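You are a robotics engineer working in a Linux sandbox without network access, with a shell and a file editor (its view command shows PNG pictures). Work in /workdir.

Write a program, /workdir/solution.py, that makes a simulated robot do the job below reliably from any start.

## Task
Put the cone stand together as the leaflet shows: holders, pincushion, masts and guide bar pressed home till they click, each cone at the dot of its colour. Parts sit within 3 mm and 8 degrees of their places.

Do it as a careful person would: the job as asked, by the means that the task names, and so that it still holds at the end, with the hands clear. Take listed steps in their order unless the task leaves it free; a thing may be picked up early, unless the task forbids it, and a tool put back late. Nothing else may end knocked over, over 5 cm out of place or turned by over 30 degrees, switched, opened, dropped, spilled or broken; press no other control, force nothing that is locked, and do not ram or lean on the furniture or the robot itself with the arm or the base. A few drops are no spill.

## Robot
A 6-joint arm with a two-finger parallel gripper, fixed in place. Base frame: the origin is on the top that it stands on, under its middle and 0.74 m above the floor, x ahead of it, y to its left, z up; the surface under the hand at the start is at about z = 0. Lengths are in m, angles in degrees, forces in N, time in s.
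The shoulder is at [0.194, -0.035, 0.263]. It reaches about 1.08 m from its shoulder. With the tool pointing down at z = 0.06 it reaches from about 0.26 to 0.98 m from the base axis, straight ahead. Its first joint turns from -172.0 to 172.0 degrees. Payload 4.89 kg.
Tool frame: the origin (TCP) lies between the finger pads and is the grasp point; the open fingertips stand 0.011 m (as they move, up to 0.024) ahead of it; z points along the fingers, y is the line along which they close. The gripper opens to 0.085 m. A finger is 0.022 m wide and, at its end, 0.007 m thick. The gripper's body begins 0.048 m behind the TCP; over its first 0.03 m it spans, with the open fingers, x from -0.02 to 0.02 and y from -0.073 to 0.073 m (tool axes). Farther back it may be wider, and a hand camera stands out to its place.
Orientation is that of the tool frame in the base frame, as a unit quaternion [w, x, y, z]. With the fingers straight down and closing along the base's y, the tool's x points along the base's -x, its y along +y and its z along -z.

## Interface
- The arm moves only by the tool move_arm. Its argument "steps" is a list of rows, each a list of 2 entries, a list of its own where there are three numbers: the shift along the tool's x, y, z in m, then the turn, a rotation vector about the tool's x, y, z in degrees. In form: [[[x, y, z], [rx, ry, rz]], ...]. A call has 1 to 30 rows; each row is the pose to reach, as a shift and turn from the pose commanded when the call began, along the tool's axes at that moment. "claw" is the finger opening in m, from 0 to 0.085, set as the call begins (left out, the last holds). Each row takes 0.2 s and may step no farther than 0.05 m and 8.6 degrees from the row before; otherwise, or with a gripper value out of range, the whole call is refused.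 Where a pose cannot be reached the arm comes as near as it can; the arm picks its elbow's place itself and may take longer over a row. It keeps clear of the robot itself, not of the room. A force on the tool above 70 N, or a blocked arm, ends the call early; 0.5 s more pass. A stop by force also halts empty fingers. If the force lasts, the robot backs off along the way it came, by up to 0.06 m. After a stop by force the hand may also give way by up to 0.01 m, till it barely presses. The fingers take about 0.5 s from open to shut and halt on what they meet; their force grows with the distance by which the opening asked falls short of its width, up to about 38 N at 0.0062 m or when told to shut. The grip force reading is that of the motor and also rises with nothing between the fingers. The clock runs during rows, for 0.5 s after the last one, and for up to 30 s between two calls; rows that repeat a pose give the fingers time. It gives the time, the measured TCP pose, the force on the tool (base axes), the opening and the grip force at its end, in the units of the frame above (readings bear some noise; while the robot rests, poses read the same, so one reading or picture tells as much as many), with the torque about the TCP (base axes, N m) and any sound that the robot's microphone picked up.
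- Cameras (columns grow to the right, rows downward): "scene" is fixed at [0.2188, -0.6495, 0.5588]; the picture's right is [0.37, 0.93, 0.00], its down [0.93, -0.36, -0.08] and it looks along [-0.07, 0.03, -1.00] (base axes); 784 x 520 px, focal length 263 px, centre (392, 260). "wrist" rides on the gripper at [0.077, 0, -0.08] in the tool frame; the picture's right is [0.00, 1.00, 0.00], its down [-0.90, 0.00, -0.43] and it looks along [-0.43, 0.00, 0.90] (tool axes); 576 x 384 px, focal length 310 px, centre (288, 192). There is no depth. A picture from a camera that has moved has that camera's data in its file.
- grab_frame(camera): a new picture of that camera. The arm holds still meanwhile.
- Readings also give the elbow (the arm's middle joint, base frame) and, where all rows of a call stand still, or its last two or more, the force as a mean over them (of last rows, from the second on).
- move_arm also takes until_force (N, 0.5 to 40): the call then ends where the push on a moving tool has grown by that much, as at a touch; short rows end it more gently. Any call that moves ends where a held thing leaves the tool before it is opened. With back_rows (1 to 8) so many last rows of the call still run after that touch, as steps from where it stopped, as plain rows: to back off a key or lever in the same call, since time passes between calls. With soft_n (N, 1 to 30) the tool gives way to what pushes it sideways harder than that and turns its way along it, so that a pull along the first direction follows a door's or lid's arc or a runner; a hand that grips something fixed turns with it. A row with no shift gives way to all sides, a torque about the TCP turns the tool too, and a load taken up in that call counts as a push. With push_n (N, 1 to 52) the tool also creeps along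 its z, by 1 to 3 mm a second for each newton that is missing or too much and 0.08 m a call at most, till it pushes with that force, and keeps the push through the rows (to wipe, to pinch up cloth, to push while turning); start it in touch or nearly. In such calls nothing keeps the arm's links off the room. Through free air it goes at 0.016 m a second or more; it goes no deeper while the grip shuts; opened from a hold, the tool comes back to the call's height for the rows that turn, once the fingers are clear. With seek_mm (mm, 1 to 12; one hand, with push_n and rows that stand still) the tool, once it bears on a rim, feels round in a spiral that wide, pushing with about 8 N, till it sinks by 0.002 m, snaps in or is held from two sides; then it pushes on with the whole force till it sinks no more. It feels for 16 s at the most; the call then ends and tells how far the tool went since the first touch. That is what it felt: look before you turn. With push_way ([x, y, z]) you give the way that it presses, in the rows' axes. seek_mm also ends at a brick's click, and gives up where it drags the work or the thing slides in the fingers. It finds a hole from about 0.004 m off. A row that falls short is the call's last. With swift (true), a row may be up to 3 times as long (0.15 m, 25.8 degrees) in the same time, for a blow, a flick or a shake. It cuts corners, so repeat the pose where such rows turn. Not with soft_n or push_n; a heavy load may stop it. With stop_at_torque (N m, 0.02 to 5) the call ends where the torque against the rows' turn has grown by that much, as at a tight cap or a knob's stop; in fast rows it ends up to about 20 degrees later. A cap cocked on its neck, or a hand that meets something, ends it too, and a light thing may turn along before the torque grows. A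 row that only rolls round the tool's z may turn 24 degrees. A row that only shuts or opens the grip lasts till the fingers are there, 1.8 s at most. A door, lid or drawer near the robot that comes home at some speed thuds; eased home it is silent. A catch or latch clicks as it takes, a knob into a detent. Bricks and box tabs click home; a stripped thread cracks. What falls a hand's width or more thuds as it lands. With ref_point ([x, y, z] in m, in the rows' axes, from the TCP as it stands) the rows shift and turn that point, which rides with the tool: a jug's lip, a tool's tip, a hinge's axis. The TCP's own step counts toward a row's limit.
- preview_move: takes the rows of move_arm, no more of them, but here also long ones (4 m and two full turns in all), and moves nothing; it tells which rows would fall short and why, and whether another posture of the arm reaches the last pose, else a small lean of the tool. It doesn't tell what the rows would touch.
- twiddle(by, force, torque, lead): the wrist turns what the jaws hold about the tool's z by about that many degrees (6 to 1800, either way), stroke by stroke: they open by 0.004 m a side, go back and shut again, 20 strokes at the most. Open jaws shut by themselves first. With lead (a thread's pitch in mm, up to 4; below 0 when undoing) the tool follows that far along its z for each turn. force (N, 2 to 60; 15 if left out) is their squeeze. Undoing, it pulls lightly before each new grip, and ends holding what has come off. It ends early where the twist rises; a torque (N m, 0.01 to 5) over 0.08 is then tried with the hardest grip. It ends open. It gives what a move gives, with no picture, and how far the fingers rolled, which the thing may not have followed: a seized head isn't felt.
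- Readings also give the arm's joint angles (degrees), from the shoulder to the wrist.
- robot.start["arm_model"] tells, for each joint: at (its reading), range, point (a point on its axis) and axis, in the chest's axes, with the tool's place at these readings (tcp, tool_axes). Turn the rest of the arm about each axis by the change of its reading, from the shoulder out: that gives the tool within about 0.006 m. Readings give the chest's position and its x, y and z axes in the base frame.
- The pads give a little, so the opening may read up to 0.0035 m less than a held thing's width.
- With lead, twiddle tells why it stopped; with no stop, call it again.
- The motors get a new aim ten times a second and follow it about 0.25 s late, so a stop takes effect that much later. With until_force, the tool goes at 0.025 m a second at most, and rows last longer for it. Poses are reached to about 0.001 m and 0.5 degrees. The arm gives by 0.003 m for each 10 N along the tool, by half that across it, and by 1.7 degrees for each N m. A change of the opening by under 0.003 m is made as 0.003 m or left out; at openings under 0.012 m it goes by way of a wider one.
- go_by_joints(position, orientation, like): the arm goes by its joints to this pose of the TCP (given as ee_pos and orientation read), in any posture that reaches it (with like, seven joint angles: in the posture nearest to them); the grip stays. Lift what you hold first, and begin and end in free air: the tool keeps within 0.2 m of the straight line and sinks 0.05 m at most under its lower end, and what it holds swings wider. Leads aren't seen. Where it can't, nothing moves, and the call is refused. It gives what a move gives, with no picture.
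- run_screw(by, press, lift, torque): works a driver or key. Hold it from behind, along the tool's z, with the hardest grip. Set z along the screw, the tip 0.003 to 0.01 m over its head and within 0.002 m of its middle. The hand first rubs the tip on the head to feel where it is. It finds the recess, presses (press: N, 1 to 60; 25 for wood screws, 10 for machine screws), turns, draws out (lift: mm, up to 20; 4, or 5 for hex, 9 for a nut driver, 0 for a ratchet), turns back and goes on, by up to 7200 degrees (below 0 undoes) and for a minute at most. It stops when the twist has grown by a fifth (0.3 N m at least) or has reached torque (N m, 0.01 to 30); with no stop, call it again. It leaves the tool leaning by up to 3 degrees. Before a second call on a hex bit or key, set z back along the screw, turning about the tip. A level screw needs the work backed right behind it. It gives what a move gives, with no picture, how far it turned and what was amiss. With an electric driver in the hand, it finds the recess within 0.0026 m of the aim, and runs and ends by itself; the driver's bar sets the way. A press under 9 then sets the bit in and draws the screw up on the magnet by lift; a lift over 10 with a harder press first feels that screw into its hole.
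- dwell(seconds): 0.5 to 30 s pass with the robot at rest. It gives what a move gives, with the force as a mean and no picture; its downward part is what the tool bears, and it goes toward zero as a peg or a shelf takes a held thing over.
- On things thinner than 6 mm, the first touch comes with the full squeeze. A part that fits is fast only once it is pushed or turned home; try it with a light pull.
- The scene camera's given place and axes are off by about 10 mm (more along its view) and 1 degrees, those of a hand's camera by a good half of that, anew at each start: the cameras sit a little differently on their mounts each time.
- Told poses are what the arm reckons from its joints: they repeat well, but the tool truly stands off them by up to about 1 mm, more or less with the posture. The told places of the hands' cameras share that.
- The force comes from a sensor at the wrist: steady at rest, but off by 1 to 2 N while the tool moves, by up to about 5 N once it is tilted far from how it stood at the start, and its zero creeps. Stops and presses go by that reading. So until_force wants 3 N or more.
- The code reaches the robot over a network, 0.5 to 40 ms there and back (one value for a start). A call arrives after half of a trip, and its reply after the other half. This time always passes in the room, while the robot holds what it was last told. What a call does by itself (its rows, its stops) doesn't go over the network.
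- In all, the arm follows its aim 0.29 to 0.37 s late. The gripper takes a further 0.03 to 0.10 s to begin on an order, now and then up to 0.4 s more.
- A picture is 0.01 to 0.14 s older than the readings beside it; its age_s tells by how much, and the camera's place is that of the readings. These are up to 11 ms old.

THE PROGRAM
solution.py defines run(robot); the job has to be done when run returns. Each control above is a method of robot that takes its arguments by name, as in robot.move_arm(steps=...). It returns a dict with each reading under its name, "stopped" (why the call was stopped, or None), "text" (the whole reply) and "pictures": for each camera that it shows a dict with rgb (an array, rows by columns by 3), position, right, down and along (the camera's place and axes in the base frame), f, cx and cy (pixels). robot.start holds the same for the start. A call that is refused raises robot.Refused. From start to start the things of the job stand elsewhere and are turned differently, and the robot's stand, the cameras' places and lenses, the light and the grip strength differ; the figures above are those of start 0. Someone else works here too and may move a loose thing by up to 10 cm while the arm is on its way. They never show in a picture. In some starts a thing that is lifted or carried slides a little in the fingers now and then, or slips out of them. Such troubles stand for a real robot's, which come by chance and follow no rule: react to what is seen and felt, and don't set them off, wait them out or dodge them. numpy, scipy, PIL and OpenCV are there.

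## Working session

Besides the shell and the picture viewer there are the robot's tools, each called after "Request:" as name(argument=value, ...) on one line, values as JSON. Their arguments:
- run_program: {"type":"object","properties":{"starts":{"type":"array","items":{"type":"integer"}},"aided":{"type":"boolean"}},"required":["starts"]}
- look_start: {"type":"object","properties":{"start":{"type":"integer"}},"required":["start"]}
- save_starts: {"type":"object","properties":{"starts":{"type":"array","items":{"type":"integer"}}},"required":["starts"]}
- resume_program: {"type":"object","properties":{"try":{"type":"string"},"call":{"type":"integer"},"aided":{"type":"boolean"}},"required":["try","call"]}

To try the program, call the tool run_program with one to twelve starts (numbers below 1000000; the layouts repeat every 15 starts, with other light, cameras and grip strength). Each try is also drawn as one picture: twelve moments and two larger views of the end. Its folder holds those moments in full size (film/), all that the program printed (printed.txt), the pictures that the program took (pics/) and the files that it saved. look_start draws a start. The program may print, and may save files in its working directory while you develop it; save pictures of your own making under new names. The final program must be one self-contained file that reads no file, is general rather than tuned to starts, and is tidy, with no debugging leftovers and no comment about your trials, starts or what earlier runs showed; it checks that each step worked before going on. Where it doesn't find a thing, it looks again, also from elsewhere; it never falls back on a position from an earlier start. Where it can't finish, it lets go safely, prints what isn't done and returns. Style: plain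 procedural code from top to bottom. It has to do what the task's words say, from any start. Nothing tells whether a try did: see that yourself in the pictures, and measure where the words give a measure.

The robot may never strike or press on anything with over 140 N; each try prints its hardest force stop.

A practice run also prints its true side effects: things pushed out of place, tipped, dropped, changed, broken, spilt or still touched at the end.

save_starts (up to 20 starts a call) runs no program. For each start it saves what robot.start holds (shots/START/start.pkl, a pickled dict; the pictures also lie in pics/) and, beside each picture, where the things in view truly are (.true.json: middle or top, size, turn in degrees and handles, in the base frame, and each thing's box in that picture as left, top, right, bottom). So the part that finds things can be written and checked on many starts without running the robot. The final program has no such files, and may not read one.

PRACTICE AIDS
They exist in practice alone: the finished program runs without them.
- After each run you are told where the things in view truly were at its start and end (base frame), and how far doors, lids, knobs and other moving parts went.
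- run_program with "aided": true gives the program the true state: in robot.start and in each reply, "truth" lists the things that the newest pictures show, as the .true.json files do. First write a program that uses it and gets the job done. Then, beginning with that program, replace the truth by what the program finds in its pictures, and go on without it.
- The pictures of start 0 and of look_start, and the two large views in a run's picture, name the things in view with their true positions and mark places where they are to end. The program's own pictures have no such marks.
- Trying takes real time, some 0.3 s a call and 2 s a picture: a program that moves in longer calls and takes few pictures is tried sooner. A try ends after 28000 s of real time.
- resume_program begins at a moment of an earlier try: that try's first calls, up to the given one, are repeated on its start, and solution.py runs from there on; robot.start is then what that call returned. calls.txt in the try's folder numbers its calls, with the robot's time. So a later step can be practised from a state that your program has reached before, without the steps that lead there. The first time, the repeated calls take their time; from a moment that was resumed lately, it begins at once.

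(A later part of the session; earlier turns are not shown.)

```bash
cd /workdir/dev && ls -la && cat m1_geom.py m2_shapes.py
```

```text
total 184
drwxr-xr-x 2 agent agent  4096 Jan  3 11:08 .
drwxr-xr-x 8 agent agent  4096 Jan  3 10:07 ..
-rw-r--r-- 1 agent agent  3008 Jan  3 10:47 ba.py
-rw-r--r-- 1 agent agent   678 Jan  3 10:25 crops.py
-rw-r--r-- 1 agent agent  1229 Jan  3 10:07 e1.py
-rw-r--r-- 1 agent agent  1344 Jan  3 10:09 e2.py
-rw-r--r-- 1 agent agent  1200 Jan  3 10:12 e3.py
-rw-r--r-- 1 agent agent  3763 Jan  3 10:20 e4.py
-rw-r--r-- 1 agent agent  3970 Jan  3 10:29 e5.py
-rw-r--r-- 1 agent agent  2479 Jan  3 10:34 e6.py
-rw-r--r-- 1 agent agent  5141 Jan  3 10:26 label.py
-rw-r--r-- 1 agent agent  4214 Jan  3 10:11 lib0.py
-rw-r--r-- 1 agent agent  2420 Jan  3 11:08 m1_geom.py
-rw-r--r-- 1 agent agent  6768 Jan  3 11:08 m2_shapes.py
-rw-r--r-- 1 agent agent 11695 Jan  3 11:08 m3_arm.py
-rw-r--r-- 1 agent agent 18686 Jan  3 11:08 m4_vision.py
-rw-r--r-- 1 agent agent  9934 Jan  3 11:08 m5_look.py
-rw-r--r-- 1 agent agent  2030 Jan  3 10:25 meas.py
-rw-r--r-- 1 agent agent   447 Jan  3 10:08 mont.py
-rw-r--r-- 1 agent agent  4806 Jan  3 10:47 old_m2.py
-rw-r--r-- 1 agent agent  8682 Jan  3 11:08 old_m3.py
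-rw-r--r-- 1 agent agent  1379 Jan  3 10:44 sc.py
-rw-r--r-- 1 agent agent  1363 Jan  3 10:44 sc2.py
-rw-r--r-- 1 agent agent   593 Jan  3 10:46 t0.py
-rw-r--r-- 1 agent agent  1269 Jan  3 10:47 t1.py
-rw-r--r-- 1 agent agent   704 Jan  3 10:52 t2.py
-rw-r--r-- 1 agent agent   999 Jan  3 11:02 t3.py
-rw-r--r-- 1 agent agent  3299 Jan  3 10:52 t4.py
-rw-r--r-- 1 agent agent  1010 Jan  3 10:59 t5.py
-rw-r--r-- 1 agent agent   965 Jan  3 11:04 t6.py
-rw-r--r-- 1 agent agent  3994 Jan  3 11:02 vt.py
-rw-r--r-- 1 agent agent  2038 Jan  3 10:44 vz.py
"""Put the cone stand together: holders, pincushion, cones, masts and guide bar."""
import functools
import itertools
import re

import cv2
import numpy as np
from scipy.spatial import ConvexHull
from scipy.spatial.transform import Rotation

UP = np.array([0., 0., 1.])
DOWN = np.diag([-1., 1., -1.])      # tool axes with the fingers straight down
S = {}                              # what is known of the robot and of the table


class Trouble(Exception):
    """A step did not work out; the caller may look again and try anew."""


# ---------------------------------------------------------------- small geometry

def unit(v):
    v = np.asarray(v, float)
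    return v / np.maximum(np.linalg.norm(v, axis=-1, keepdims=True), 1e-12)


def turn(axis, degrees):
    """Rotation matrices about the x, y or z axis, for one angle or an array of them."""
    a = np.radians(np.asarray(degrees, float))
    i, j, k = {'x': (0, 1, 2), 'y': (1, 2, 0), 'z': (2, 0, 1)}[axis]
    R = np.zeros(a.shape + (3, 3))
    R[..., i, i] = 1
    R[..., j, j] = R[..., k, k] = np.cos(a)
    R[..., k, j] = np.sin(a)
    R[..., j, k] = -np.sin(a)
    return R


def from_rotvec(v):
    return cv2.Rodrigues(np.asarray(v, float))[0]


def to_rotvec(R):
    return Rotation.from_matrix(R).as_rotvec()


def swing(a, b):
    """The shortest rotation that takes direction a to direction b."""
    axis = np.cross(a, b)
    if np.linalg.norm(axis) < 1e-9:
        axis = np.cross(a, [0.6, 0.8, 0.01]) * 1e-12
    return from_rotvec(axis / np.linalg.norm(axis) * np.arctan2(np.linalg.norm(axis), np.dot(a, b)))


def angle(a, b):
    return np.degrees(np.arccos(np.clip(np.dot(unit(a), unit(b)), -1, 1)))


def heading(v):
    return np.degrees(np.arctan2(v[1], v[0]))


def pose(p, R=np.eye(3)):
    """4 x 4 poses from places and rotation matrices (single ones or stacks)."""
    p, R = np.asarray(p, float), np.asarray(R, float)
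    T = np.zeros(np.broadcast_shapes(p.shape[:-1], R.shape[:-2]) + (4, 4))
    T[..., :3, :3], T[..., :3, 3], T[..., 3, 3] = R, p, 1
    return T


def inverse(T):
    return np.linalg.inv(T)


def apply(T, points):
    return np.asarray(points, float) @ T[:3, :3].T + T[:3, 3]


def shifted(T, offset):
    return pose(T[..., :3, 3] + offset, T[..., :3, :3])


def nudged(T, change):
    """T after a shift and a turn (six numbers) along its own axes."""
    return T @ pose(change[:3], from_rotvec(change[3:]))


# ---------------------------------------------------------------- the things' shapes
# A shape is a list of convex solids in the thing's own frame, whose origin is the middle of the face that it seats on:
# ('box', middle, size, colour) or ('round', (x, y), [(radius, height), ...], colour). Flat ones are marks and holes.

PLATE_TOP, PIN_TOP = 0.022, 0.084
PIN_X, PIN_Y, DOT_Y = (-0.1035, -0.0345, 0.0345, 0.1035), -0.022, -0.06
SLOT_SEAT, ROUND_SEAT = (0, 0.048, 0.038), (0.1, 0.044, 0.032)
CONE_COLOURS = ('red', 'yellow', 'green', 'blue')
TENON = ('box', (0, 0, -0.0065), (0.011, 0.005, 0.013), None)
SHAPES = {
    'holder': [('round', (0, 0), [(0.0171, 0), (0.0116, 0.044)], 'grey'),
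               ('round', (0, 0), [(0.0025, 0.044)], 'dark')],
    'cone': [('round', (0, 0), [(0.026, 0.007), (0.0175, 0.0885)], 'thread'),
             ('round', (0, 0), [(0.0217, 0), (0.021, 0.007)], 'pale'),
             ('round', (0, 0), [(0.0124, 0.0885), (0.0114, 0.098)], 'pale'),
             ('round', (0, 0), [(0.0088, 0.098)], 'dark')],
    'pincushion': [('round', (0, 0), [(0.0176, 0.012), (0.0185, 0.016), (0.0174, 0.021), (0.0145, 0.026), (0.008, 0.0298), (0.002, 0.031)], 'pink'),
                   ('round', (0, 0), [(0.019, 0), (0.019, 0.012)], 'brown'),
                   ('round', (0, 0), [(0.0047, -0.01), (0.0057, -0.008), (0.0057, 0)], 'brown')],
    'lower mast': [('box', (0, 0, 0.0425), (0.024, 0.018, 0.085), 'dark green'), TENON,
                   ('box', (0, 0, 0.085), (0.012, 0.0063, 0), 'dark')],
    'upper mast': [('box', (0, 0, 0.035), (0.021, 0.015, 0.07), 'pale'), TENON,
                   ('box', (0, 0, 0.07), (0.012, 0.0063, 0), 'dark')],
    'guide bar': [('box', (0, 0, 0.011), (0.027, 0.0175, 0.022), 'black'), TENON,
                  ('box', (0, 0, 0.0148), (0.2, 0.014, 0.0055), 'black')]
    + [('round', (x, 0), [(0.0046, 0.0185)], 'bright') for x in (-0.09, -0.035, 0.035, 0.09)],
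    'base': [('box', (0, 0, 0.013), (0.29, 0.145, 0.018), 'white'),
             ('box', (0, 0.048, 0.03), (0.028, 0.022, 0.016), None),
             ('round', ROUND_SEAT[:2], [(0.0155, PLATE_TOP), (0.0155, ROUND_SEAT[2])], None)]
    + [('round', (x, PIN_Y), [(0.002, PLATE_TOP), (0.002, PIN_TOP)], None) for x in PIN_X]
    + [('round', (x, DOT_Y), [(0.006, PLATE_TOP)], 'dark') for x in PIN_X]
    + [('box', SLOT_SEAT, (0.012, 0.0063, 0), 'dark'), ('round', ROUND_SEAT[:2], [(0.0064, ROUND_SEAT[2])], 'dark')],
    'cone board': [('box', (0, 0, 0.0045), (0.21, 0.27, 0.009), 'wood')],
    'mast board': [('box', (0, 0, 0.0095), (0.21, 0.27, 0.019), 'wood')],
    'leaflet': [('box', (0, 0, 0), (0.42, 0.297, 0.002), 'pale')],
    'robot stand': [('box', (0.015, -0.04, 0.085), (0.275, 0.345, 0.032), None),
                    ('round', (0, 0), [(0.11, 0), (0.11, 0.08)], None),
                    ('round', (0.06, 0), [(0.07, 0.1), (0.07, 0.33)], None),
                    ('round', (-0.085, -0.17), [(0.035, 0.1), (0.035, 1.0)], None)],
}
MARKS = ('dark', 'bright')
PARTS = ('holder', 'pincushion', 'cone', 'lower mast', 'upper mast', 'guide bar')
# How each shape may rest, as (tilt about its x axis, tilt about its y axis).
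RESTS = {'holder': [(0, 0), (0, 84), (0, 98), (0, 112), (0, 180)], 'cone': [(0, 0), (0, 96)],
         'pincushion': [(0, 0), (0, 37), (0, 90), (0, 120), (0, 155)],
         'lower mast': [(0, 0), (90, 0), (0, 90)], 'upper mast': [(0, 0), (90, 0), (0, 90)],
         'guide bar': [(0, 0), (45, 0), (90, 0), (180, 0)],
         'base': [(0, 0)], 'cone board': [(0, 0)], 'mast board': [(0, 0)], 'leaflet': [(63, 0)]}


def corners(solid):
    """Points whose convex hull is the solid."""
    form, at, size, _ = solid
    if form == 'box':
        return np.array(list(itertools.product((-0.5, 0.5), repeat=3))) * size + at
    around = turn('z', np.arange(0, 360, 10))[:, :, 0]
    return np.vstack([around * radius + [at[0], at[1], height] for radius, height in size])


@functools.cache
def hulls(shape):
    """Each solid's corners, bounding planes (none for a mark) and colour."""
    return [(corners(solid), None if solid[3] in MARKS else np.unique(ConvexHull(corners(solid)).equations.round(7), axis=0), solid[3])
            for solid in SHAPES[shape]]


@functools.cache
def bounds(shape):
    """All corners of a shape, their middle and the radius of the ball that holds them."""
    points = np.vstack([hull[0] for hull in hulls(shape)])
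    centre = (points.min(0) + points.max(0)) / 2
    return points, centre, np.linalg.norm(points - centre, axis=1).max()


def middle(thing):
    return apply(thing['T'], bounds(thing['shape'])[1])


def is_round(shape):
    return SHAPES[shape][0][0] == 'round'


def resting(shape, R):
    """The pose in which the shape, turned by R, touches the table with its middle over the origin."""
    points, centre, _ = bounds(shape)
    return pose([*-(R @ centre)[:2], -(points @ R[2]).min()], R)


def solid_distance(solid, local):
    form, at, size, _ = solid
    if form == 'box':
        over = np.abs(local - at) - np.array(size) / 2
    else:
        radius, height = np.array(size).T
        side = np.hypot(local[..., 0] - at[0], local[..., 1] - at[1]) - np.interp(local[..., 2], height, radius)
        over = np.stack([side, np.maximum(height[0] - local[..., 2], local[..., 2] - height[-1])], -1)
    return np.linalg.norm(np.maximum(over, 0), axis=-1) + np.minimum(over.max(-1), 0)


def distance_to(thing, points):
    """Distance from points to a thing; below zero inside it."""
    local = (points - thing['T'][:3, 3]) @ thing['T'][:3, :3]
    return np.min([solid_distance(solid, local) for solid in SHAPES[thing['shape']] if solid[3] not in MARKS], 0)


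@functools.cache
def skin(shape, spacing=0.012):
    """Points spread over a shape's surface."""
    points = []
    for form, at, size, _ in SHAPES[shape]:
        if form == 'box':
            axes = [np.linspace(-0.5, 0.5, int(s / spacing) + 2) for s in size]
            grid = np.stack(np.meshgrid(*axes), -1).reshape(-1, 3)
            points.append(grid[np.abs(grid).max(1) > 0.499] * size + at)
        else:
            radius, height = np.array(size).T
            around = turn('z', np.arange(0, 360, 30))[:, :, 0]
            for h in np.linspace(height[0], height[-1], int(np.ptp(height) / spacing) + 2):
                points.append(around * np.interp(h, height, radius) + [at[0], at[1], h])
    return np.vstack(points)


def others(*skip):
    """The things whose places are known, but for these."""
    return [thing for thing in S['things'] if thing['T'] is not None and not any(thing is one for one in skip)]


def inside_table(points):
    """How far points lie inside the table's edge."""
    return -(points[..., :2] @ S['table'][:, :2].T + S['table'][:, 2]).max(-1)
```

```bash
cd /workdir/dev && cat m3_arm.py
```

```text
# ---------------------------------------------------------------- the arm and the room it needs

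SHOULDER = np.array([0.06, 0, 0.263])
UPPER_ARM, FOREARM, SIDE_STEP, WRIST_LINK, HAND_LENGTH = 0.425, 0.392, 0.134, 0.1, 0.242
JOINT_RANGE = np.array([[-165, 165], [-90, 108], [12, 157], [-60, 268], [14, 166], [-170, 170]])
OPEN = 0.085
OVERHANG = 0.065        # how far the hand may reach past the table's edge; what stands beyond is unknown


def joints(T):
    """Joint angles for tool poses, in the posture that the arm starts in; NaN where out of reach."""
    w = T[..., :3, 3] - HAND_LENGTH * T[..., :3, 2] - SHOULDER
    with np.errstate(invalid='ignore'):
        out = np.sqrt(w[..., 0] ** 2 + w[..., 1] ** 2 - SIDE_STEP ** 2)
        pan = np.arctan2(w[..., 1], w[..., 0]) - np.arctan2(SIDE_STEP, out)
        M = turn('z', -np.degrees(pan)) @ T[..., :3, :3] @ DOWN
        pitch = np.arctan2(M[..., 0, 2], M[..., 2, 2])
        x, z = out - WRIST_LINK * np.cos(pitch), w[..., 2] + WRIST_LINK * np.sin(pitch)
        elbow = np.arccos((x * x + z * z - UPPER_ARM ** 2 - FOREARM ** 2) / (2 * UPPER_ARM * FOREARM))
        lift = np.arctan2(x, z) - np.arctan2(FOREARM * np.sin(elbow), UPPER_ARM + FOREARM * np.cos(elbow))
        return np.degrees(np.stack([pan, lift, elbow, lift + elbow - pitch, np.arccos(np.clip(-M[..., 1, 2], -1, 1)),
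                                    -np.arctan2(M[..., 1, 0], M[..., 1, 1])], -1))


def tool_axes(q):
    pitch = q[..., 1] + q[..., 2] - q[..., 3]
    return turn('z', q[..., 0]) @ turn('y', pitch) @ turn('x', 90 - q[..., 4]) @ turn('z', -q[..., 5]) @ DOWN


def in_reach(T, spare=0):
    q = joints(T)
    return ((q > JOINT_RANGE[:, 0] + spare) & (q < JOINT_RANGE[:, 1] - spare * np.array([1, 1, 0.1, 1, 1, 1]))).all(-1)


def effort(T):
    """How far the joints have to turn to get to these poses, in full turns."""
    return np.nan_to_num(np.abs(joints(T) - joints(S['at'])).sum(-1) / 360, nan=1)


def fingertip(opening):
    """How far the fingertips stand ahead of the TCP at this opening."""
    return np.sqrt(0.0571 ** 2 - (opening / 2 - 0.005) ** 2) - 0.0327


def hand_balls(opening):
    """Balls (x, y, z, radius) in the tool frame that fill the fingers, the gripper, its camera and the wrist."""
    tip, y = fingertip(opening), opening / 2
    half = [(x, y + 0.0035, tip - 0.0035 - back, 0.0035) for x in (-0.0075, 0, 0.0075) for back in np.linspace(0, 0.03, 6)]
    half += [(x, y + out, tip, 0) for x in (-0.011, 0.011) for out in (0, 0.007)]
    half += [(x, y + 0.004 + r, tip - back, r) for x in (-0.005, 0.005) for back, r in ((0.014, 0.005), (0.024, 0.007), (0.036, 0.009))]
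    for share in (0, 0.33, 0.67, 1):
        half += [(x, (y + 0.014) * (1 - share) + 0.06 * share, (tip - 0.048) * (1 - share) - 0.058 * share, 0.012) for x in (-0.008, 0.008)]
    half += [(0, side, -0.068, 0.021) for side in (0.012, 0.034, 0.054)]
    balls = half + [(x, -y, z, r) for x, y, z, r in half]
    balls += [(0, 0, z, 0.042) for z in (-0.112, -0.14, -0.17, -0.2, -0.23, -0.26)]
    lens = S['mount'][:3, 3]
    balls += [(lens[0] + 0.006, 0, lens[2] - 0.015, 0.027), (0.055, 0, -0.11, 0.015), (-0.04, 0, -0.108, 0.029)]
    return np.array(balls)


def placed_points(T, points):
    return points @ T[:, :3, :3].transpose(0, 2, 1) + T[:, None, :3, 3]


def distance_to_rod(points, start, end):
    along = (end - start)[..., None, :]
    offset = points - start[..., None, :]
    share = ((offset * along).sum(-1) / (along ** 2).sum(-1)).clip(0, 1)
    return np.linalg.norm(offset - share[..., None] * along, axis=-1)


def clearance(T, opening, skip=(), load=None):
    """The least gap that hand, arm and a load (points in the tool frame) keep at each pose; -1 where the arm cannot go.

    Gaps to the table and the boards count double, since their heights are well known."""
    T = T.reshape(-1, 4, 4)
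    result = np.full(len(T), -1.)
    good = in_reach(T)
    T = T[good]
    q = joints(T)
    plane = turn('z', q[:, 0])
    side, upper = plane[:, :, 1], (plane @ turn('y', q[:, 1]))[:, :, 2]
    link = (plane @ turn('y', q[:, 1] + q[:, 2] - q[:, 3]))[:, :, 0]

    balls = hand_balls(opening) if load is None else np.vstack([hand_balls(opening), np.c_[load, np.zeros(len(load))]])
    hand, radii = placed_points(T, balls[:, :3]), balls[:, 3]
    root = SHOULDER + 0.138 * side
    own_gap = np.min([(distance_to_rod(hand, start, end) - radii).min(1) - thickness for start, end, thickness in (
        (root - 0.1 * side, root + 0.02 * side, 0.097), (root, root + 0.4 * upper, 0.078), (SHOULDER - 0.1 * UP, SHOULDER + 0.02 * UP, 0.088))], 0)
    gap = (inside_table(hand) + OVERHANG - radii).min(1)

    second = T[:, :3, 3] - HAND_LENGTH * T[:, :3, 2] - WRIST_LINK * link
    first, elbow = second - 0.127 * side, SHOULDER + UPPER_ARM * upper + 0.007 * side
    arm = [second + link * s for s in (-0.02, 0.02, 0.06)] + [first + side * s for s in (-0.02, 0.02, 0.06, 0.095)]
    arm += [first + (elbow - first) * s for s in np.linspace(0.1, 1, 10)] + [root + upper * s for s in np.linspace(0.15, 0.42, 6)]
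    middles, radii = np.concatenate([hand, np.stack(arm, 1)], 1), np.r_[radii, np.full(len(arm), 0.049)]
    gaps = 2 * (middles[..., 2] - radii)
    for thing in others(*skip):
        near = np.linalg.norm(middles - middle(thing), axis=-1) - radii < bounds(thing['shape'])[2] + 0.05
        weight = 2 if 'board' in thing['shape'] else 1
        gaps[near] = np.minimum(gaps[near], weight * (distance_to(thing, middles[near]) - np.broadcast_to(radii, near.shape)[near]))
    result[good] = np.where(own_gap > 0, np.minimum(gap, gaps.min(1)), -1)
    return result


# ---------------------------------------------------------------- moving

def note(reply):
    """Keep a reply's readings, and whether a joint was last heard to snap home or to pop out."""
    w, x, y, z = reply['orientation']
    S['at'] = pose(reply['ee_pos'], Rotation.from_quat([x, y, z, w]).as_matrix())
    S['width'] = reply['grip_width']
    for sound in re.findall('snap|click|pop', ' '.join(re.findall('heard: (.*)', reply.get('text', '')))):
        S['clicked'] = sound != 'pop'
    return reply


def send(way, **options):
    """Go through these poses, a row for each. Gives why the robot stopped early, if it did."""
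    rows = [[T[:3, 3].tolist(), np.degrees(to_rotvec(T[:3, :3])).tolist()] for T in inverse(S['at']) @ np.array(way)]
    try:
        reply = note(S['robot'].move_arm(steps=rows, **options))
    except S['robot'].Refused as refusal:
        raise Trouble(f'a move was refused: {refusal}')
    if S['held'] and S['width'] < 0.003:
        raise Trouble(f"the {S['held']['name']} slipped out of the fingers")
    return reply['stopped'] or ('out of reach' if 'out of reach' in reply['text'] else None)


def stay(rows=3, **options):
    return send([S['at']] * rows, **options)


def line(start, end, shares):
    """Poses at these shares of the way from start to end: the TCP goes straight and the wrist's joints turn evenly."""
    q0, q1 = joints(start), joints(end)
    shares = np.asarray(shares)[:, None]
    turning = to_rotvec(start[:3, :3].T @ end[:3, :3])
    if np.isfinite([q0, q1]).all() and (np.linalg.norm(turning) > 0.2 or abs(q1[5] - q0[5]) > 90):
        axes = tool_axes(q0 + (q1 - q0) * shares)
    else:
        axes = start[:3, :3] @ Rotation.from_rotvec(turning * shares).as_matrix()
    return pose(start[:3, 3] + (end[:3, 3] - start[:3, 3]) * shares, axes)


def full_rows(start, end):
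    """How many rows at full speed the way from start to end takes."""
    axes = line(start, end, np.linspace(0, 1, 21))[:, :3, :3]
    fastest = np.degrees(np.linalg.norm(to_rotvec(axes[:-1].transpose(0, 2, 1) @ axes[1:]), axis=1)).max()
    return max(np.linalg.norm(end[:3, 3] - start[:3, 3]) / 0.04, fastest * 20 / 8)


def glide(*corners):
    """Go from corner to corner, starting and stopping softly at each."""
    calls, start = [[]], S['at']
    for corner in corners:
        pieces = int(full_rows(start, corner) / 18) + 1
        for end in line(start, corner, np.arange(1, pieces + 1) / pieces):
            span = full_rows(start, end)
            rows = min(int(max(1.57 * span, 4.6 * np.sqrt(span))) + 1, 30)
            if len(calls[-1]) + rows > 30:
                calls.append([])
            calls[-1] += list(line(start, end, (1 - np.cos(np.pi * np.arange(1, rows + 1) / rows)) / 2))
            start = end
    for way in calls:
        why = send(way)
        if why:
            raise Trouble(f'the arm was stopped: {why}')


def feel(end, force):
    """Go slowly and straight toward a pose, till a touch. Gives how far short of it the tool stopped."""
    rows = int(np.linalg.norm(end[:3, 3] - S['at'][:3, 3]) / 0.005) + 1
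    send(line(S['at'], end, np.linspace(0, 1, min(rows, 30) + 1)[1:]), until_force=force)
    return np.linalg.norm(end[:3, 3] - S['at'][:3, 3])


def backed(T, distance):
    """Tool poses drawn back along the fingers."""
    return shifted(T, -distance * T[..., :3, 2])


def load_points():
    held = S['held']
    return apply(held['grip'], skin(held['shape'])) if held else None


def routes(start, end):
    """Ways from start to end as lists of corners, the shortest first."""
    yield [end]
    mid = (start[:3, 3] + end[:3, 3]) / 2 - SHOULDER
    outward = unit([mid[0], mid[1], 0])
    for height in (0.16, 0.2, 0.25, 0.31, 0.38):
        a, b = (shifted(T, UP * max(height - T[2, 3], 0)) for T in (start, end))
        yield [a, b, end]
        for reach in (0.55, 0.42, 0.68):
            via = pose(SHOULDER * [1, 1, 0] + outward * reach + UP * height, line(start, end, [0.5])[0, :3, :3])
            yield from ([via, end], [a, via, b, end], [a, via, end], [via, b, end])
            # near the robot or the edge of its reach there is no room to turn: get away first, and turn in the open
            turned = [pose(via[:3, 3], T[:3, :3]) for T in (start, end)]
            yield from ([a, *turned, b, end], [*turned, end], [backed(start, 0.06), *turned, backed(end, 0.06), end])


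def free_way(end):
    """The corners of a way to a pose through free air, above anything loose that may stand there; None if there is none."""
    start, skip, load = S['at'], [S['held']], load_points()
    ends = clearance(np.array([start, end]), S['width'], skip, load)
    lowest = np.array([[0, 0, 0.025]]) if load is None else load
    for margin, floor in ((0.025, 0.125), (0.012, 0.115), (0.005, 0)):
        for corners in routes(start, end):
            legs = [(a, b) for a, b in zip([start] + corners, corners) if not np.allclose(a, b)] or [(start, end)]
            if not in_reach(np.array(corners)).all():
                continue
            fine = np.concatenate([line(a, b, np.linspace(0, 1, int(2.5 * full_rows(a, b)) + 2)[1:]) for a, b in legs])
            away = [np.linalg.norm(fine[:, :3, 3] - T[:3, 3], axis=1) for T in (start, end)]
            aside = np.min([np.linalg.norm(fine[:, :2, 3] - T[:2, 3], axis=1) for T in (start, end)], 0)
            if (placed_points(fine, lowest)[..., 2].min(1) < floor)[aside > 0.05].any():
                continue
            gaps = clearance(fine, S['width'], skip, load)
            needed = np.minimum(margin, np.minimum(max(ends[0], -0.1) - 0.002 + away[0] / 6, ends[1] - 0.002 + away[1] / 6))
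            if ((gaps >= needed) | (gaps == -1) & (ends[0] == -1) & (away[0] < 0.03)).all():
                return [b for _, b in legs]
    return None


def visit(end):
    """Go to a pose if there is a free way to it."""
    way = free_way(end)
    if way:
        glide(*way)
    return bool(way)


def travel(end):
    if not visit(end):
        raise Trouble('there is no free way')
```

```bash
cd /workdir/dev && cat m4_vision.py
```

```text
# ---------------------------------------------------------------- pictures
# A pixel's hue is its warmth, its red against green and its lightness, on a log scale and counted from the table mat's.
# A colour is one or more boxes of such hues.

HUE = np.array([[0.55, 0.28, -0.83], [0.83, -1.38, 0.55], [1 / 3, 1 / 3, 1 / 3]], np.float32)
COLOURS = {'mat': [((-0.08, 0.04), (-0.04, 0.04), (-0.8, 0.35))],
           'wood': [((0.28, 0.5), (0.14, 0.25), (-0.8, 0.7))],
           'brown': [((0.3, 0.75), (0.29, 0.5), (-1.2, 0.3)), ((0.25, 0.7), (0.2, 0.5), (-1.3, -0.4))],
           'grey': [((-0.15, 0.06), (0.17, 0.28), (-1.0, 0.33))],
           'white': [((0, 0.13), (0.15, 0.26), (0.2, 1.2))],
           'pale': [((0.03, 0.22), (0.16, 0.27), (-0.35, 1.2))],
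           'black': [((-0.25, 0.05), (0.17, 0.3), (-2, 0.3)), ((-0.25, 0.22), (0.17, 0.3), (-2, -0.7))],
           'red': [((0.36, 0.75), (0.85, 1.4), (-1.6, -0.2))],
           'yellow': [((0.8, 1.5), (-0.5, -0.1), (-1.2, 0.5))],
           'green': [((-0.2, 0.15), (-0.8, -0.42), (-1.5, -0.1))],
           'blue': [((-0.95, -0.45), (0.15, 0.42), (-1.5, 0))],
           'pink': [((0.1, 0.31), (0.75, 1.1), (-0.9, 0.45))],
           'dark green': [((-0.2, 0.3), (-0.3, -0.11), (-1.2, 0.5)), ((-0.05, 0.33), (-0.3, 0.06), (-1.2, -0.45))]}


def hue_of(rgb):
    hue = np.log(rgb + 4) @ HUE.T - S['mat']
    hue[..., 0] += 0.2 * np.minimum(hue[..., 2] + 0.1, 0)       # shade is warmer than light
    return hue


def likeness(hue, colour):
    """How well hues fit a colour, from 0 to 1."""
    best = 0
    for box in COLOURS[colour]:
        off = sum((np.maximum(np.maximum(low - hue[..., k], hue[..., k] - high), 0) / soft) ** 2
                  for k, ((low, high), soft) in enumerate(zip(box, (0.06, 0.05, 0.15))))
        best = np.maximum(best, np.exp(-off))
    return best


def mat_hue(views):
    """The hue of the green mat, which fills much of these views, as their camera renders it."""
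    hues = np.vstack([(np.log(cv2.GaussianBlur(view['rgb'], (0, 0), 1.5)[::5, ::5] + 4) @ HUE.T).reshape(-1, 3) for view in views])
    inside = (hues[:, 1] < -0.1) & (hues[:, 2] > 3.7)
    for _ in range(4):
        if not inside.any():
            raise Trouble('the table is not in sight')
        inside = (np.abs(hues - np.median(hues[inside], 0)) < [0.08, 0.06, 0.6]).all(1)
    return np.median(hues[inside], 0)


def colour_map(view, colour):
    """The likeness of a view's pixels to a colour; NaN where the fingers hide the view."""
    if colour not in view['maps']:
        like = likeness(hue_of(cv2.GaussianBlur(view['rgb'], (0, 0), 0.8)), colour)
        view['maps'][colour] = np.where(view['clear'], like, np.nan).astype(np.float16)
    return view['maps'][colour]


def camera_pose(picture):
    """The camera's pose as told: x to the picture's right, y down, z along its view."""
    axes = np.array([picture['right'], picture['down'], picture['along']], float).T
    return pose(picture['position'], Rotation.from_matrix(axes).as_matrix())


def camera(view):
    return view['tool'] @ S['mount']


def pixels(view, seen):
    """Where points, given in the camera's axes, fall in the picture."""
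    return seen[..., :2] / np.maximum(seen[..., 2:], 1e-3) * view['f'] + view['centre']


def project(view, points):
    return pixels(view, apply(inverse(camera(view)), points))


def pick_pixels(image, uv, outside):
    u, v = np.moveaxis(np.rint(uv).astype(int), -1, 0)
    height, width = image.shape
    return np.where((u > 1) & (v > 1) & (u < width - 2) & (v < height - 2), image[v.clip(0, height - 1), u.clip(0, width - 1)], outside)


def clear_of_fingers(view, opening):
    """The pixels of a picture of the hand's camera that the fingers leave free."""
    clear = np.ones(view['rgb'].shape[:2], np.uint8)
    tip, y = fingertip(opening), opening / 2

    def rim(half_width, inner, outer, z):
        return list(itertools.product((-half_width, half_width), (inner, outer), [z]))

    pad = rim(0.011, y - 0.0005, y + 0.008, tip) + rim(0.011, y - 0.0005, y + 0.008, tip - 0.038)
    finger = rim(0.008, y + 0.005, y + 0.015, tip - 0.014) + rim(0.014, y + 0.003, y + 0.024, tip - 0.036)
    links = rim(0.018, y + 0.003, y + 0.02, tip - 0.04) + rim(0.018, 0.008, 0.072, -0.062)
    for side, points in itertools.product((1, -1), (pad, finger, links)):
        uv = pixels(view, apply(inverse(S['mount']), np.array(points) * [1, side, 1]))
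        cv2.fillConvexPoly(clear, cv2.convexHull(np.rint(uv).astype(np.int32)), 0)
    return cv2.erode(clear, np.ones((5, 5) if S['calibrated'] else (25, 25), np.uint8)) > 0


def as_view(picture, opening=None):
    """A picture with the tool's pose that it was taken from; no opening is given where it shows no fingers."""
    view = dict(rgb=np.asarray(picture['rgb'], np.float32), f=picture['f'], centre=np.array([picture['cx'], picture['cy']]) - 0.5,
                tool=camera_pose(picture) @ inverse(S['told mount']), maps={})
    view['clear'] = np.ones(view['rgb'].shape[:2], bool) if opening is None else clear_of_fingers(view, opening)
    return view


def behind(eye, points, shape, T, but=None):
    """Which points a shape hides from the eye; its solid number `but` does not count."""
    hidden = np.zeros(len(points), bool)
    _, centre, radius = bounds(shape)
    eye, points = apply(inverse(T), eye), apply(inverse(T), points)
    rays = points - eye
    if not len(points) or np.linalg.norm(np.cross(unit(rays), centre - eye), axis=1).min() > radius:
        return hidden
    for k, (_, planes, _) in enumerate(hulls(shape)):
        if planes is not None and k != but:
            rate = rays @ planes[:, :3].T + 1e-12
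            share = -(planes[:, :3] @ eye + planes[:, 3]) / rate
            enter, leave = np.where(rate < 0, share, 0).max(1), np.where(rate > 0, share, 9).min(1)
            hidden |= (enter < leave) & ((1 - enter) * np.linalg.norm(rays, axis=1) > 0.001)
    return hidden


def in_sight(view, points, thing=None):
    """Which points lie in the picture, hidden neither by the fingers nor by another thing."""
    seen = pick_pixels(view['clear'], project(view, points), False)
    for other in others(thing):
        if 'board' not in other['shape'] and not (other['shape'] == 'base' and points[:, 2].min() < 0.05):
            seen[seen] = ~behind(camera(view)[:3, 3], points[seen], other['shape'], other['T'])
    return seen


def outline(view, thing, T, wanted, most=120):
    """For each wanted solid of a thing at pose T: its colour, and points and outward normals along its edge in the view."""
    to_camera = inverse(camera(view)) @ T
    eye = inverse(to_camera)[:3, 3]
    for number, (points, _, colour) in enumerate(hulls(thing['shape'])):
        seen = apply(to_camera, points)
        if colour is None or ('marks' if colour in MARKS else 'solids') not in wanted or seen[:, 2].min() < 0.02:
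            continue
        uv = pixels(view, seen)
        ring = cv2.convexHull(uv.astype(np.float32), returnPoints=False)[:, 0]
        ring = np.r_[ring, ring[0]]
        along = np.r_[0, np.cumsum(np.linalg.norm(np.diff(uv[ring], axis=0), axis=1))]
        count = int(np.clip(along[-1] / (2 if colour in MARKS else 4), 4, most))
        at = (np.arange(count) + 0.5) * along[-1] / count
        k = np.clip(np.searchsorted(along, at) - 1, 0, len(ring) - 2)
        share = ((at - along[k]) / (along[k + 1] - along[k] + 1e-9))[:, None]
        edge = points[ring[k]] * (1 - share) + points[ring[k + 1]] * share
        normals = unit(uv[ring[k + 1]] - uv[ring[k]])[:, ::-1] * [1, -1]
        free = ~behind(eye, edge, thing['shape'], np.eye(4), number)
        if free.any():
            yield thing.get('colour') if colour == 'thread' else colour, edge[free], normals[free]


def edges(view, thing, reach, wanted):
    """Look across a thing's outline, this many pixels each way, for its edge in the picture.

    Gives the outline's points and normals, the pixels of the edge, how sure each is, and how far off it lies."""
    found = [np.zeros((0, 9))]
    for colour, points, normals in outline(view, thing, thing['T'], wanted):
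        seen = in_sight(view, apply(thing['T'], points), thing)
        points, normals = points[seen], normals[seen]
        if not len(points):
            continue
        uv = project(view, apply(thing['T'], points))
        steps = np.arange(-2 * reach - 4, 2 * reach + 5) / 2
        across = uv[:, None] + normals[:, None] * steps[:, None]
        along = (normals[:, ::-1] * [1, -1])[:, None]
        rgb = sum(cv2.remap(view['rgb'], (across + along * s).astype(np.float32), None, cv2.INTER_LINEAR, borderMode=cv2.BORDER_REPLICATE)
                  for s in (-1, 0, 1)) / 3
        slope = np.linalg.norm(rgb[:, 6:-2] - rgb[:, 2:-6], axis=2)
        inner, outer = rgb[:, :-8], rgb[:, 8:]
        if colour in MARKS:
            change = np.log((outer.min(2) + 10) / (inner.min(2) + 10)) * (2 if colour == 'dark' else -2)
        else:
            change = likeness(hue_of(inner), colour) - 0.7 * likeness(hue_of(outer), colour)
        sure = change.clip(0.05, 1) * np.minimum(slope / (0.12 * (inner + outer).mean(2) + 8), 1) * pick_pixels(view['clear'], across[:, 4:-4], 0)
        peak = (slope[:, 1:-1] >= slope[:, :-2]) & (slope[:, 1:-1] > slope[:, 2:])
        k = (peak * (sure * slope ** 0.3 * np.exp(-0.7 * (steps[4:-4] / reach) ** 2))[:, 1:-1]).argmax(1) + 1
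        rows = np.arange(len(k))
        before, top, after = slope[rows, k - 1], slope[rows, k], slope[rows, k + 1]
        off = steps[4:-4][k] + 0.25 * ((after - before) / np.maximum(2 * top - before - after, 1e-3)).clip(-1, 1)
        found.append(np.c_[points, normals, uv + normals * off[:, None], sure[rows, k] * peak[rows, k - 1], off])
    found = np.vstack(found)
    return found[:, :3], found[:, 3:5], found[:, 5:7], found[:, 7], found[:, 8]


def support(thing, views, wanted=('solids', 'marks')):
    """The share of a thing's outline that the views bear out; what is hidden counts a little against it."""
    sure, off = np.concatenate([edges(view, thing, 3, wanted)[3:] for view in views], 1)
    whole = sum(len(points) for view in views for _, points, _ in outline(view, thing, thing['T'], wanted))
    return (sure * np.exp(-(off / 1.5) ** 2)).sum() / (0.7 * len(sure) + 0.3 * whole + 10)


def fit(thing, views, reaches, slack, axes=np.eye(3), wanted=('solids', 'marks')):
    """Move a thing till its outline lies on the edges in the views.

    slack tells how far it may be off: shifts in mm, then turns in degrees, along the axes. Six more numbers free the camera's mount too."""
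    slack = np.array(slack) * np.resize(np.repeat([0.001, np.pi / 180], 3), len(slack))
    frame, mount = pose(middle(thing), axes), S['mount']
    local = inverse(frame) @ thing['T']
    x = np.zeros(len(slack))

    def poses(x):
        return nudged(frame, x[:6]) @ local, nudged(mount, x[6:]) if len(x) > 6 else mount

    def misfit(x):
        T, lens = poses(x)
        return np.concatenate([((pixels(view, apply(inverse(view['tool'] @ lens) @ T, points)) - uv) * normals).sum(1)
                               for view, (points, normals, uv, _, _) in zip(views, found)])

    for reach in reaches:
        found = [edges(view, thing, reach, wanted) for view in views]
        sure = np.concatenate([f[3] for f in found])
        slopes = np.stack([misfit(x + 1e-5 * e) - misfit(x) for e in np.eye(len(x))], 1) / 1e-5
        for _ in range(4):
            miss = misfit(x)
            weighted = slopes * (0.2 * sure / (1 + (miss * 3.5 / reach) ** 2) ** 2)[:, None]
            x = x - np.linalg.solve(weighted.T @ slopes + np.diag(slack ** -2.), weighted.T @ miss + x / slack ** 2)
        thing['T'], S['mount'] = poses(x)


def grain_of(shape):
    """The step of a search for this shape."""
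    return 0.012 if shape not in PARTS else 0.005 if shape == 'cone' else 0.003


def grid(low, high, step):
    return np.stack(np.meshgrid(np.arange(low[0], high[0] + 1e-6, step), np.arange(low[1], high[1] + 1e-6, step), [0.]), -1)[:, :, 0]


def unexplained(view, colours, things):
    """The view's likeness to any of these colours; NaN where one of the things accounts for the pixel."""
    covered = np.zeros(view['clear'].shape, np.uint8)
    for thing in things:
        for points, planes, _ in hulls(thing['shape']):
            seen = apply(inverse(camera(view)) @ thing['T'], points)
            if planes is not None and seen[:, 2].min() > 0.02:
                cv2.fillConvexPoly(covered, cv2.convexHull(np.rint(pixels(view, seen)).astype(np.int32)), 1)
    return np.where(cv2.dilate(covered, np.ones((3, 3), np.uint8)), np.nan, np.max([colour_map(view, c) for c in colours], 0))


def likely_spots(thing, views, count, near=None, radius=1.3):
    """Places where the views agree on a patch of the thing's colour and about its size."""
    shape = thing['shape']
    colours = [thing.get('colour') or SHAPES[shape][0][3]] + ['brown'] * (shape == 'pincushion')
    step = 1.5 * grain_of(shape)
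    width = np.sort(np.ptp(hulls(shape)[0][0], axis=0))[1]
    margin = 0.05 + width / 2
    low, high = (S['table box'] if near is None else near[:2] + [[-radius], [radius]]) + [[-margin], [margin]]
    spots = grid(low, high, step)
    heights = {round(apply(resting(shape, turn('x', a) @ turn('y', b)), bounds(shape)[1])[2], 2) for a, b in RESTS[shape]}
    known = [other for other in others(thing) if 'board' not in other['shape'] and (other['shape'] != 'base' or near is None)]
    maps = [unexplained(view, colours, known) for view in views]
    peaks = []
    for height in heights:
        points = spots + UP * (height + 0.006 * (shape in PARTS))
        like = np.array([pick_pixels(image, project(view, points), np.nan) for view, image in zip(views, maps)], np.float32)
        votes = np.nansum(like, 0) / (np.isfinite(like).sum(0) + 0.4).astype(np.float32)
        votes = cv2.GaussianBlur(votes, (0, 0), 0.25 * width / step) - 0.8 * cv2.GaussianBlur(votes, (0, 0), (1.2 * width + 0.01) / step)
        top = (votes == cv2.dilate(votes, np.ones((5, 5)))) & (votes > 0.04) & (inside_table(points) > -margin)
        peaks += list(zip(votes[top], points[top]))
    chosen = []
    for _, point in sorted(peaks, key=lambda peak: -peak[0]):
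        taken = any(distance_to(other, point) < 0.002 for other in others(thing) if (other['shape'] in PARTS) == (shape in PARTS))
        too_far = near is not None and np.linalg.norm(point[:2] - near[:2]) > radius
        if not taken and not too_far and all(np.linalg.norm(point[:2] - p[:2]) > 3 * grain_of(shape) for p in chosen):
            chosen.append(point)
        if len(chosen) == count:
            break
    return chosen


def guesses(thing, views, spot):
    """Try the thing's rests in all headings around a spot; the best of each rest as (score, pose)."""
    shape = thing['shape']
    grain, radius = grain_of(shape), bounds(shape)[2]
    span = grain * (3 if shape in PARTS else 12 if shape == 'leaflet' else 5)
    around = grid([-span, -span], [span, span], grain).reshape(-1, 3)
    shifts = np.vstack([around + UP * lift for lift in ((0, 0.008, 0.02) if shape in PARTS else [0])])
    best = []
    for about_x, about_y in RESTS[shape]:
        upright = about_x % 180 == 0 and about_y % 180 == 0
        sweep = 1 if upright and is_round(shape) else 180 if upright else 360
        tried = []
        for yaw in np.arange(0, sweep, np.degrees(1.8 * grain / radius)):
            T = shifted(resting(shape, turn('z', yaw) @ turn('x', about_x) @ turn('y', about_y)), spot * [1, 1, 0])
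            total, count = np.zeros(len(shifts)), np.zeros(len(shifts))
            for view in views:
                to_camera = inverse(camera(view))
                for colour, points, normals in outline(view, thing, T, ['solids'], 28):
                    seen = apply(to_camera @ T, points) + (shifts @ to_camera[:3, :3].T)[:, None]
                    uv, probe = pixels(view, seen), normals * grain * view['f'] / seen[..., 2:]
                    like = colour_map(view, colour)
                    step = pick_pixels(like, uv - probe, np.nan).astype(np.float32) - pick_pixels(like, uv + probe, np.nan)
                    weight = 0.4 if colour == 'pale' and shape == 'cone' else 1
                    total, count = total + weight * np.nansum(step, 1), count + weight * np.isfinite(step).sum(1)
            score = total / (count + (12 if shape in PARTS else 80))
            tried.append((score.max(), yaw, shifted(T, shifts[score.argmax()])))
        tried.sort(key=lambda t: -t[0])
        best += tried[:1] + [t for t in tried if abs((t[1] - tried[0][1] + 180) % 360 - 180) > 60][:1]
    return [(score, T) for score, _, T in best]


def tilt_of(T):
    return angle(T[:3, 2], UP)


def settle(thing, views, reaches=(8, 5, 3, 2)):
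    """Fit a thing that rests on the table; one that is nearly upright is taken to be upright."""
    if thing['shape'] in PARTS:
        fit(thing, views, reaches, [10, 10, 4, 8, 8, 15])
        if tilt_of(thing['T']) > 5:
            return
        frame = pose(middle(thing))
        thing['T'] = frame @ pose([0, 0, 0], swing(thing['T'][:3, 2], UP)) @ inverse(frame) @ thing['T']
        fit(thing, views, reaches[-2:], [5, 5, 3, 0.01, 0.01, 10])
    else:
        fit(thing, views, reaches, [20, 20, 0.1, 0.01, 0.01, 8], wanted=['solids'])


def locate(thing, views, near=None, radius=1.3, count=4):
    """Search the views for a thing, anywhere on the table or near a place. Sets its best pose and gives that pose's support."""
    tried, last = [], thing['T']
    for spot in likely_spots(thing, views, count, near, radius):
        good = [view for view in views if thing['shape'] not in PARTS or in_sight(view, spot[None], thing)[0]]
        good = sorted(good, key=lambda view: np.linalg.norm(camera(view)[:3, 3] - spot))[:4 if thing['shape'] in PARTS else 9]
        if good:
            tried += [(score, T, good) for score, T in guesses(thing, good, spot)]
    tried.sort(key=lambda t: -t[0])
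    tried = [t for t in tried[:6] if t[0] > 0.55 * tried[0][0]]
    if last is not None and thing['shape'] in PARTS:
        tried.append((0, last, views))
    best = (0.3 if thing['shape'] in PARTS else 0.1, None)
    for score, T, good in tried:
        thing['T'] = T
        settle(thing, good, (6, 4, 3, 2) if thing['shape'] in PARTS else (14, 10, 8))
        merit = support(thing, good) if thing['shape'] in PARTS else score
        if merit > best[0] and not any(distance_to(other, middle(thing)) < 0 for other in others(thing)):
            best = (merit, thing['T'])
    thing['T'] = best[1]
    return 0 if best[1] is None else best[0]
```

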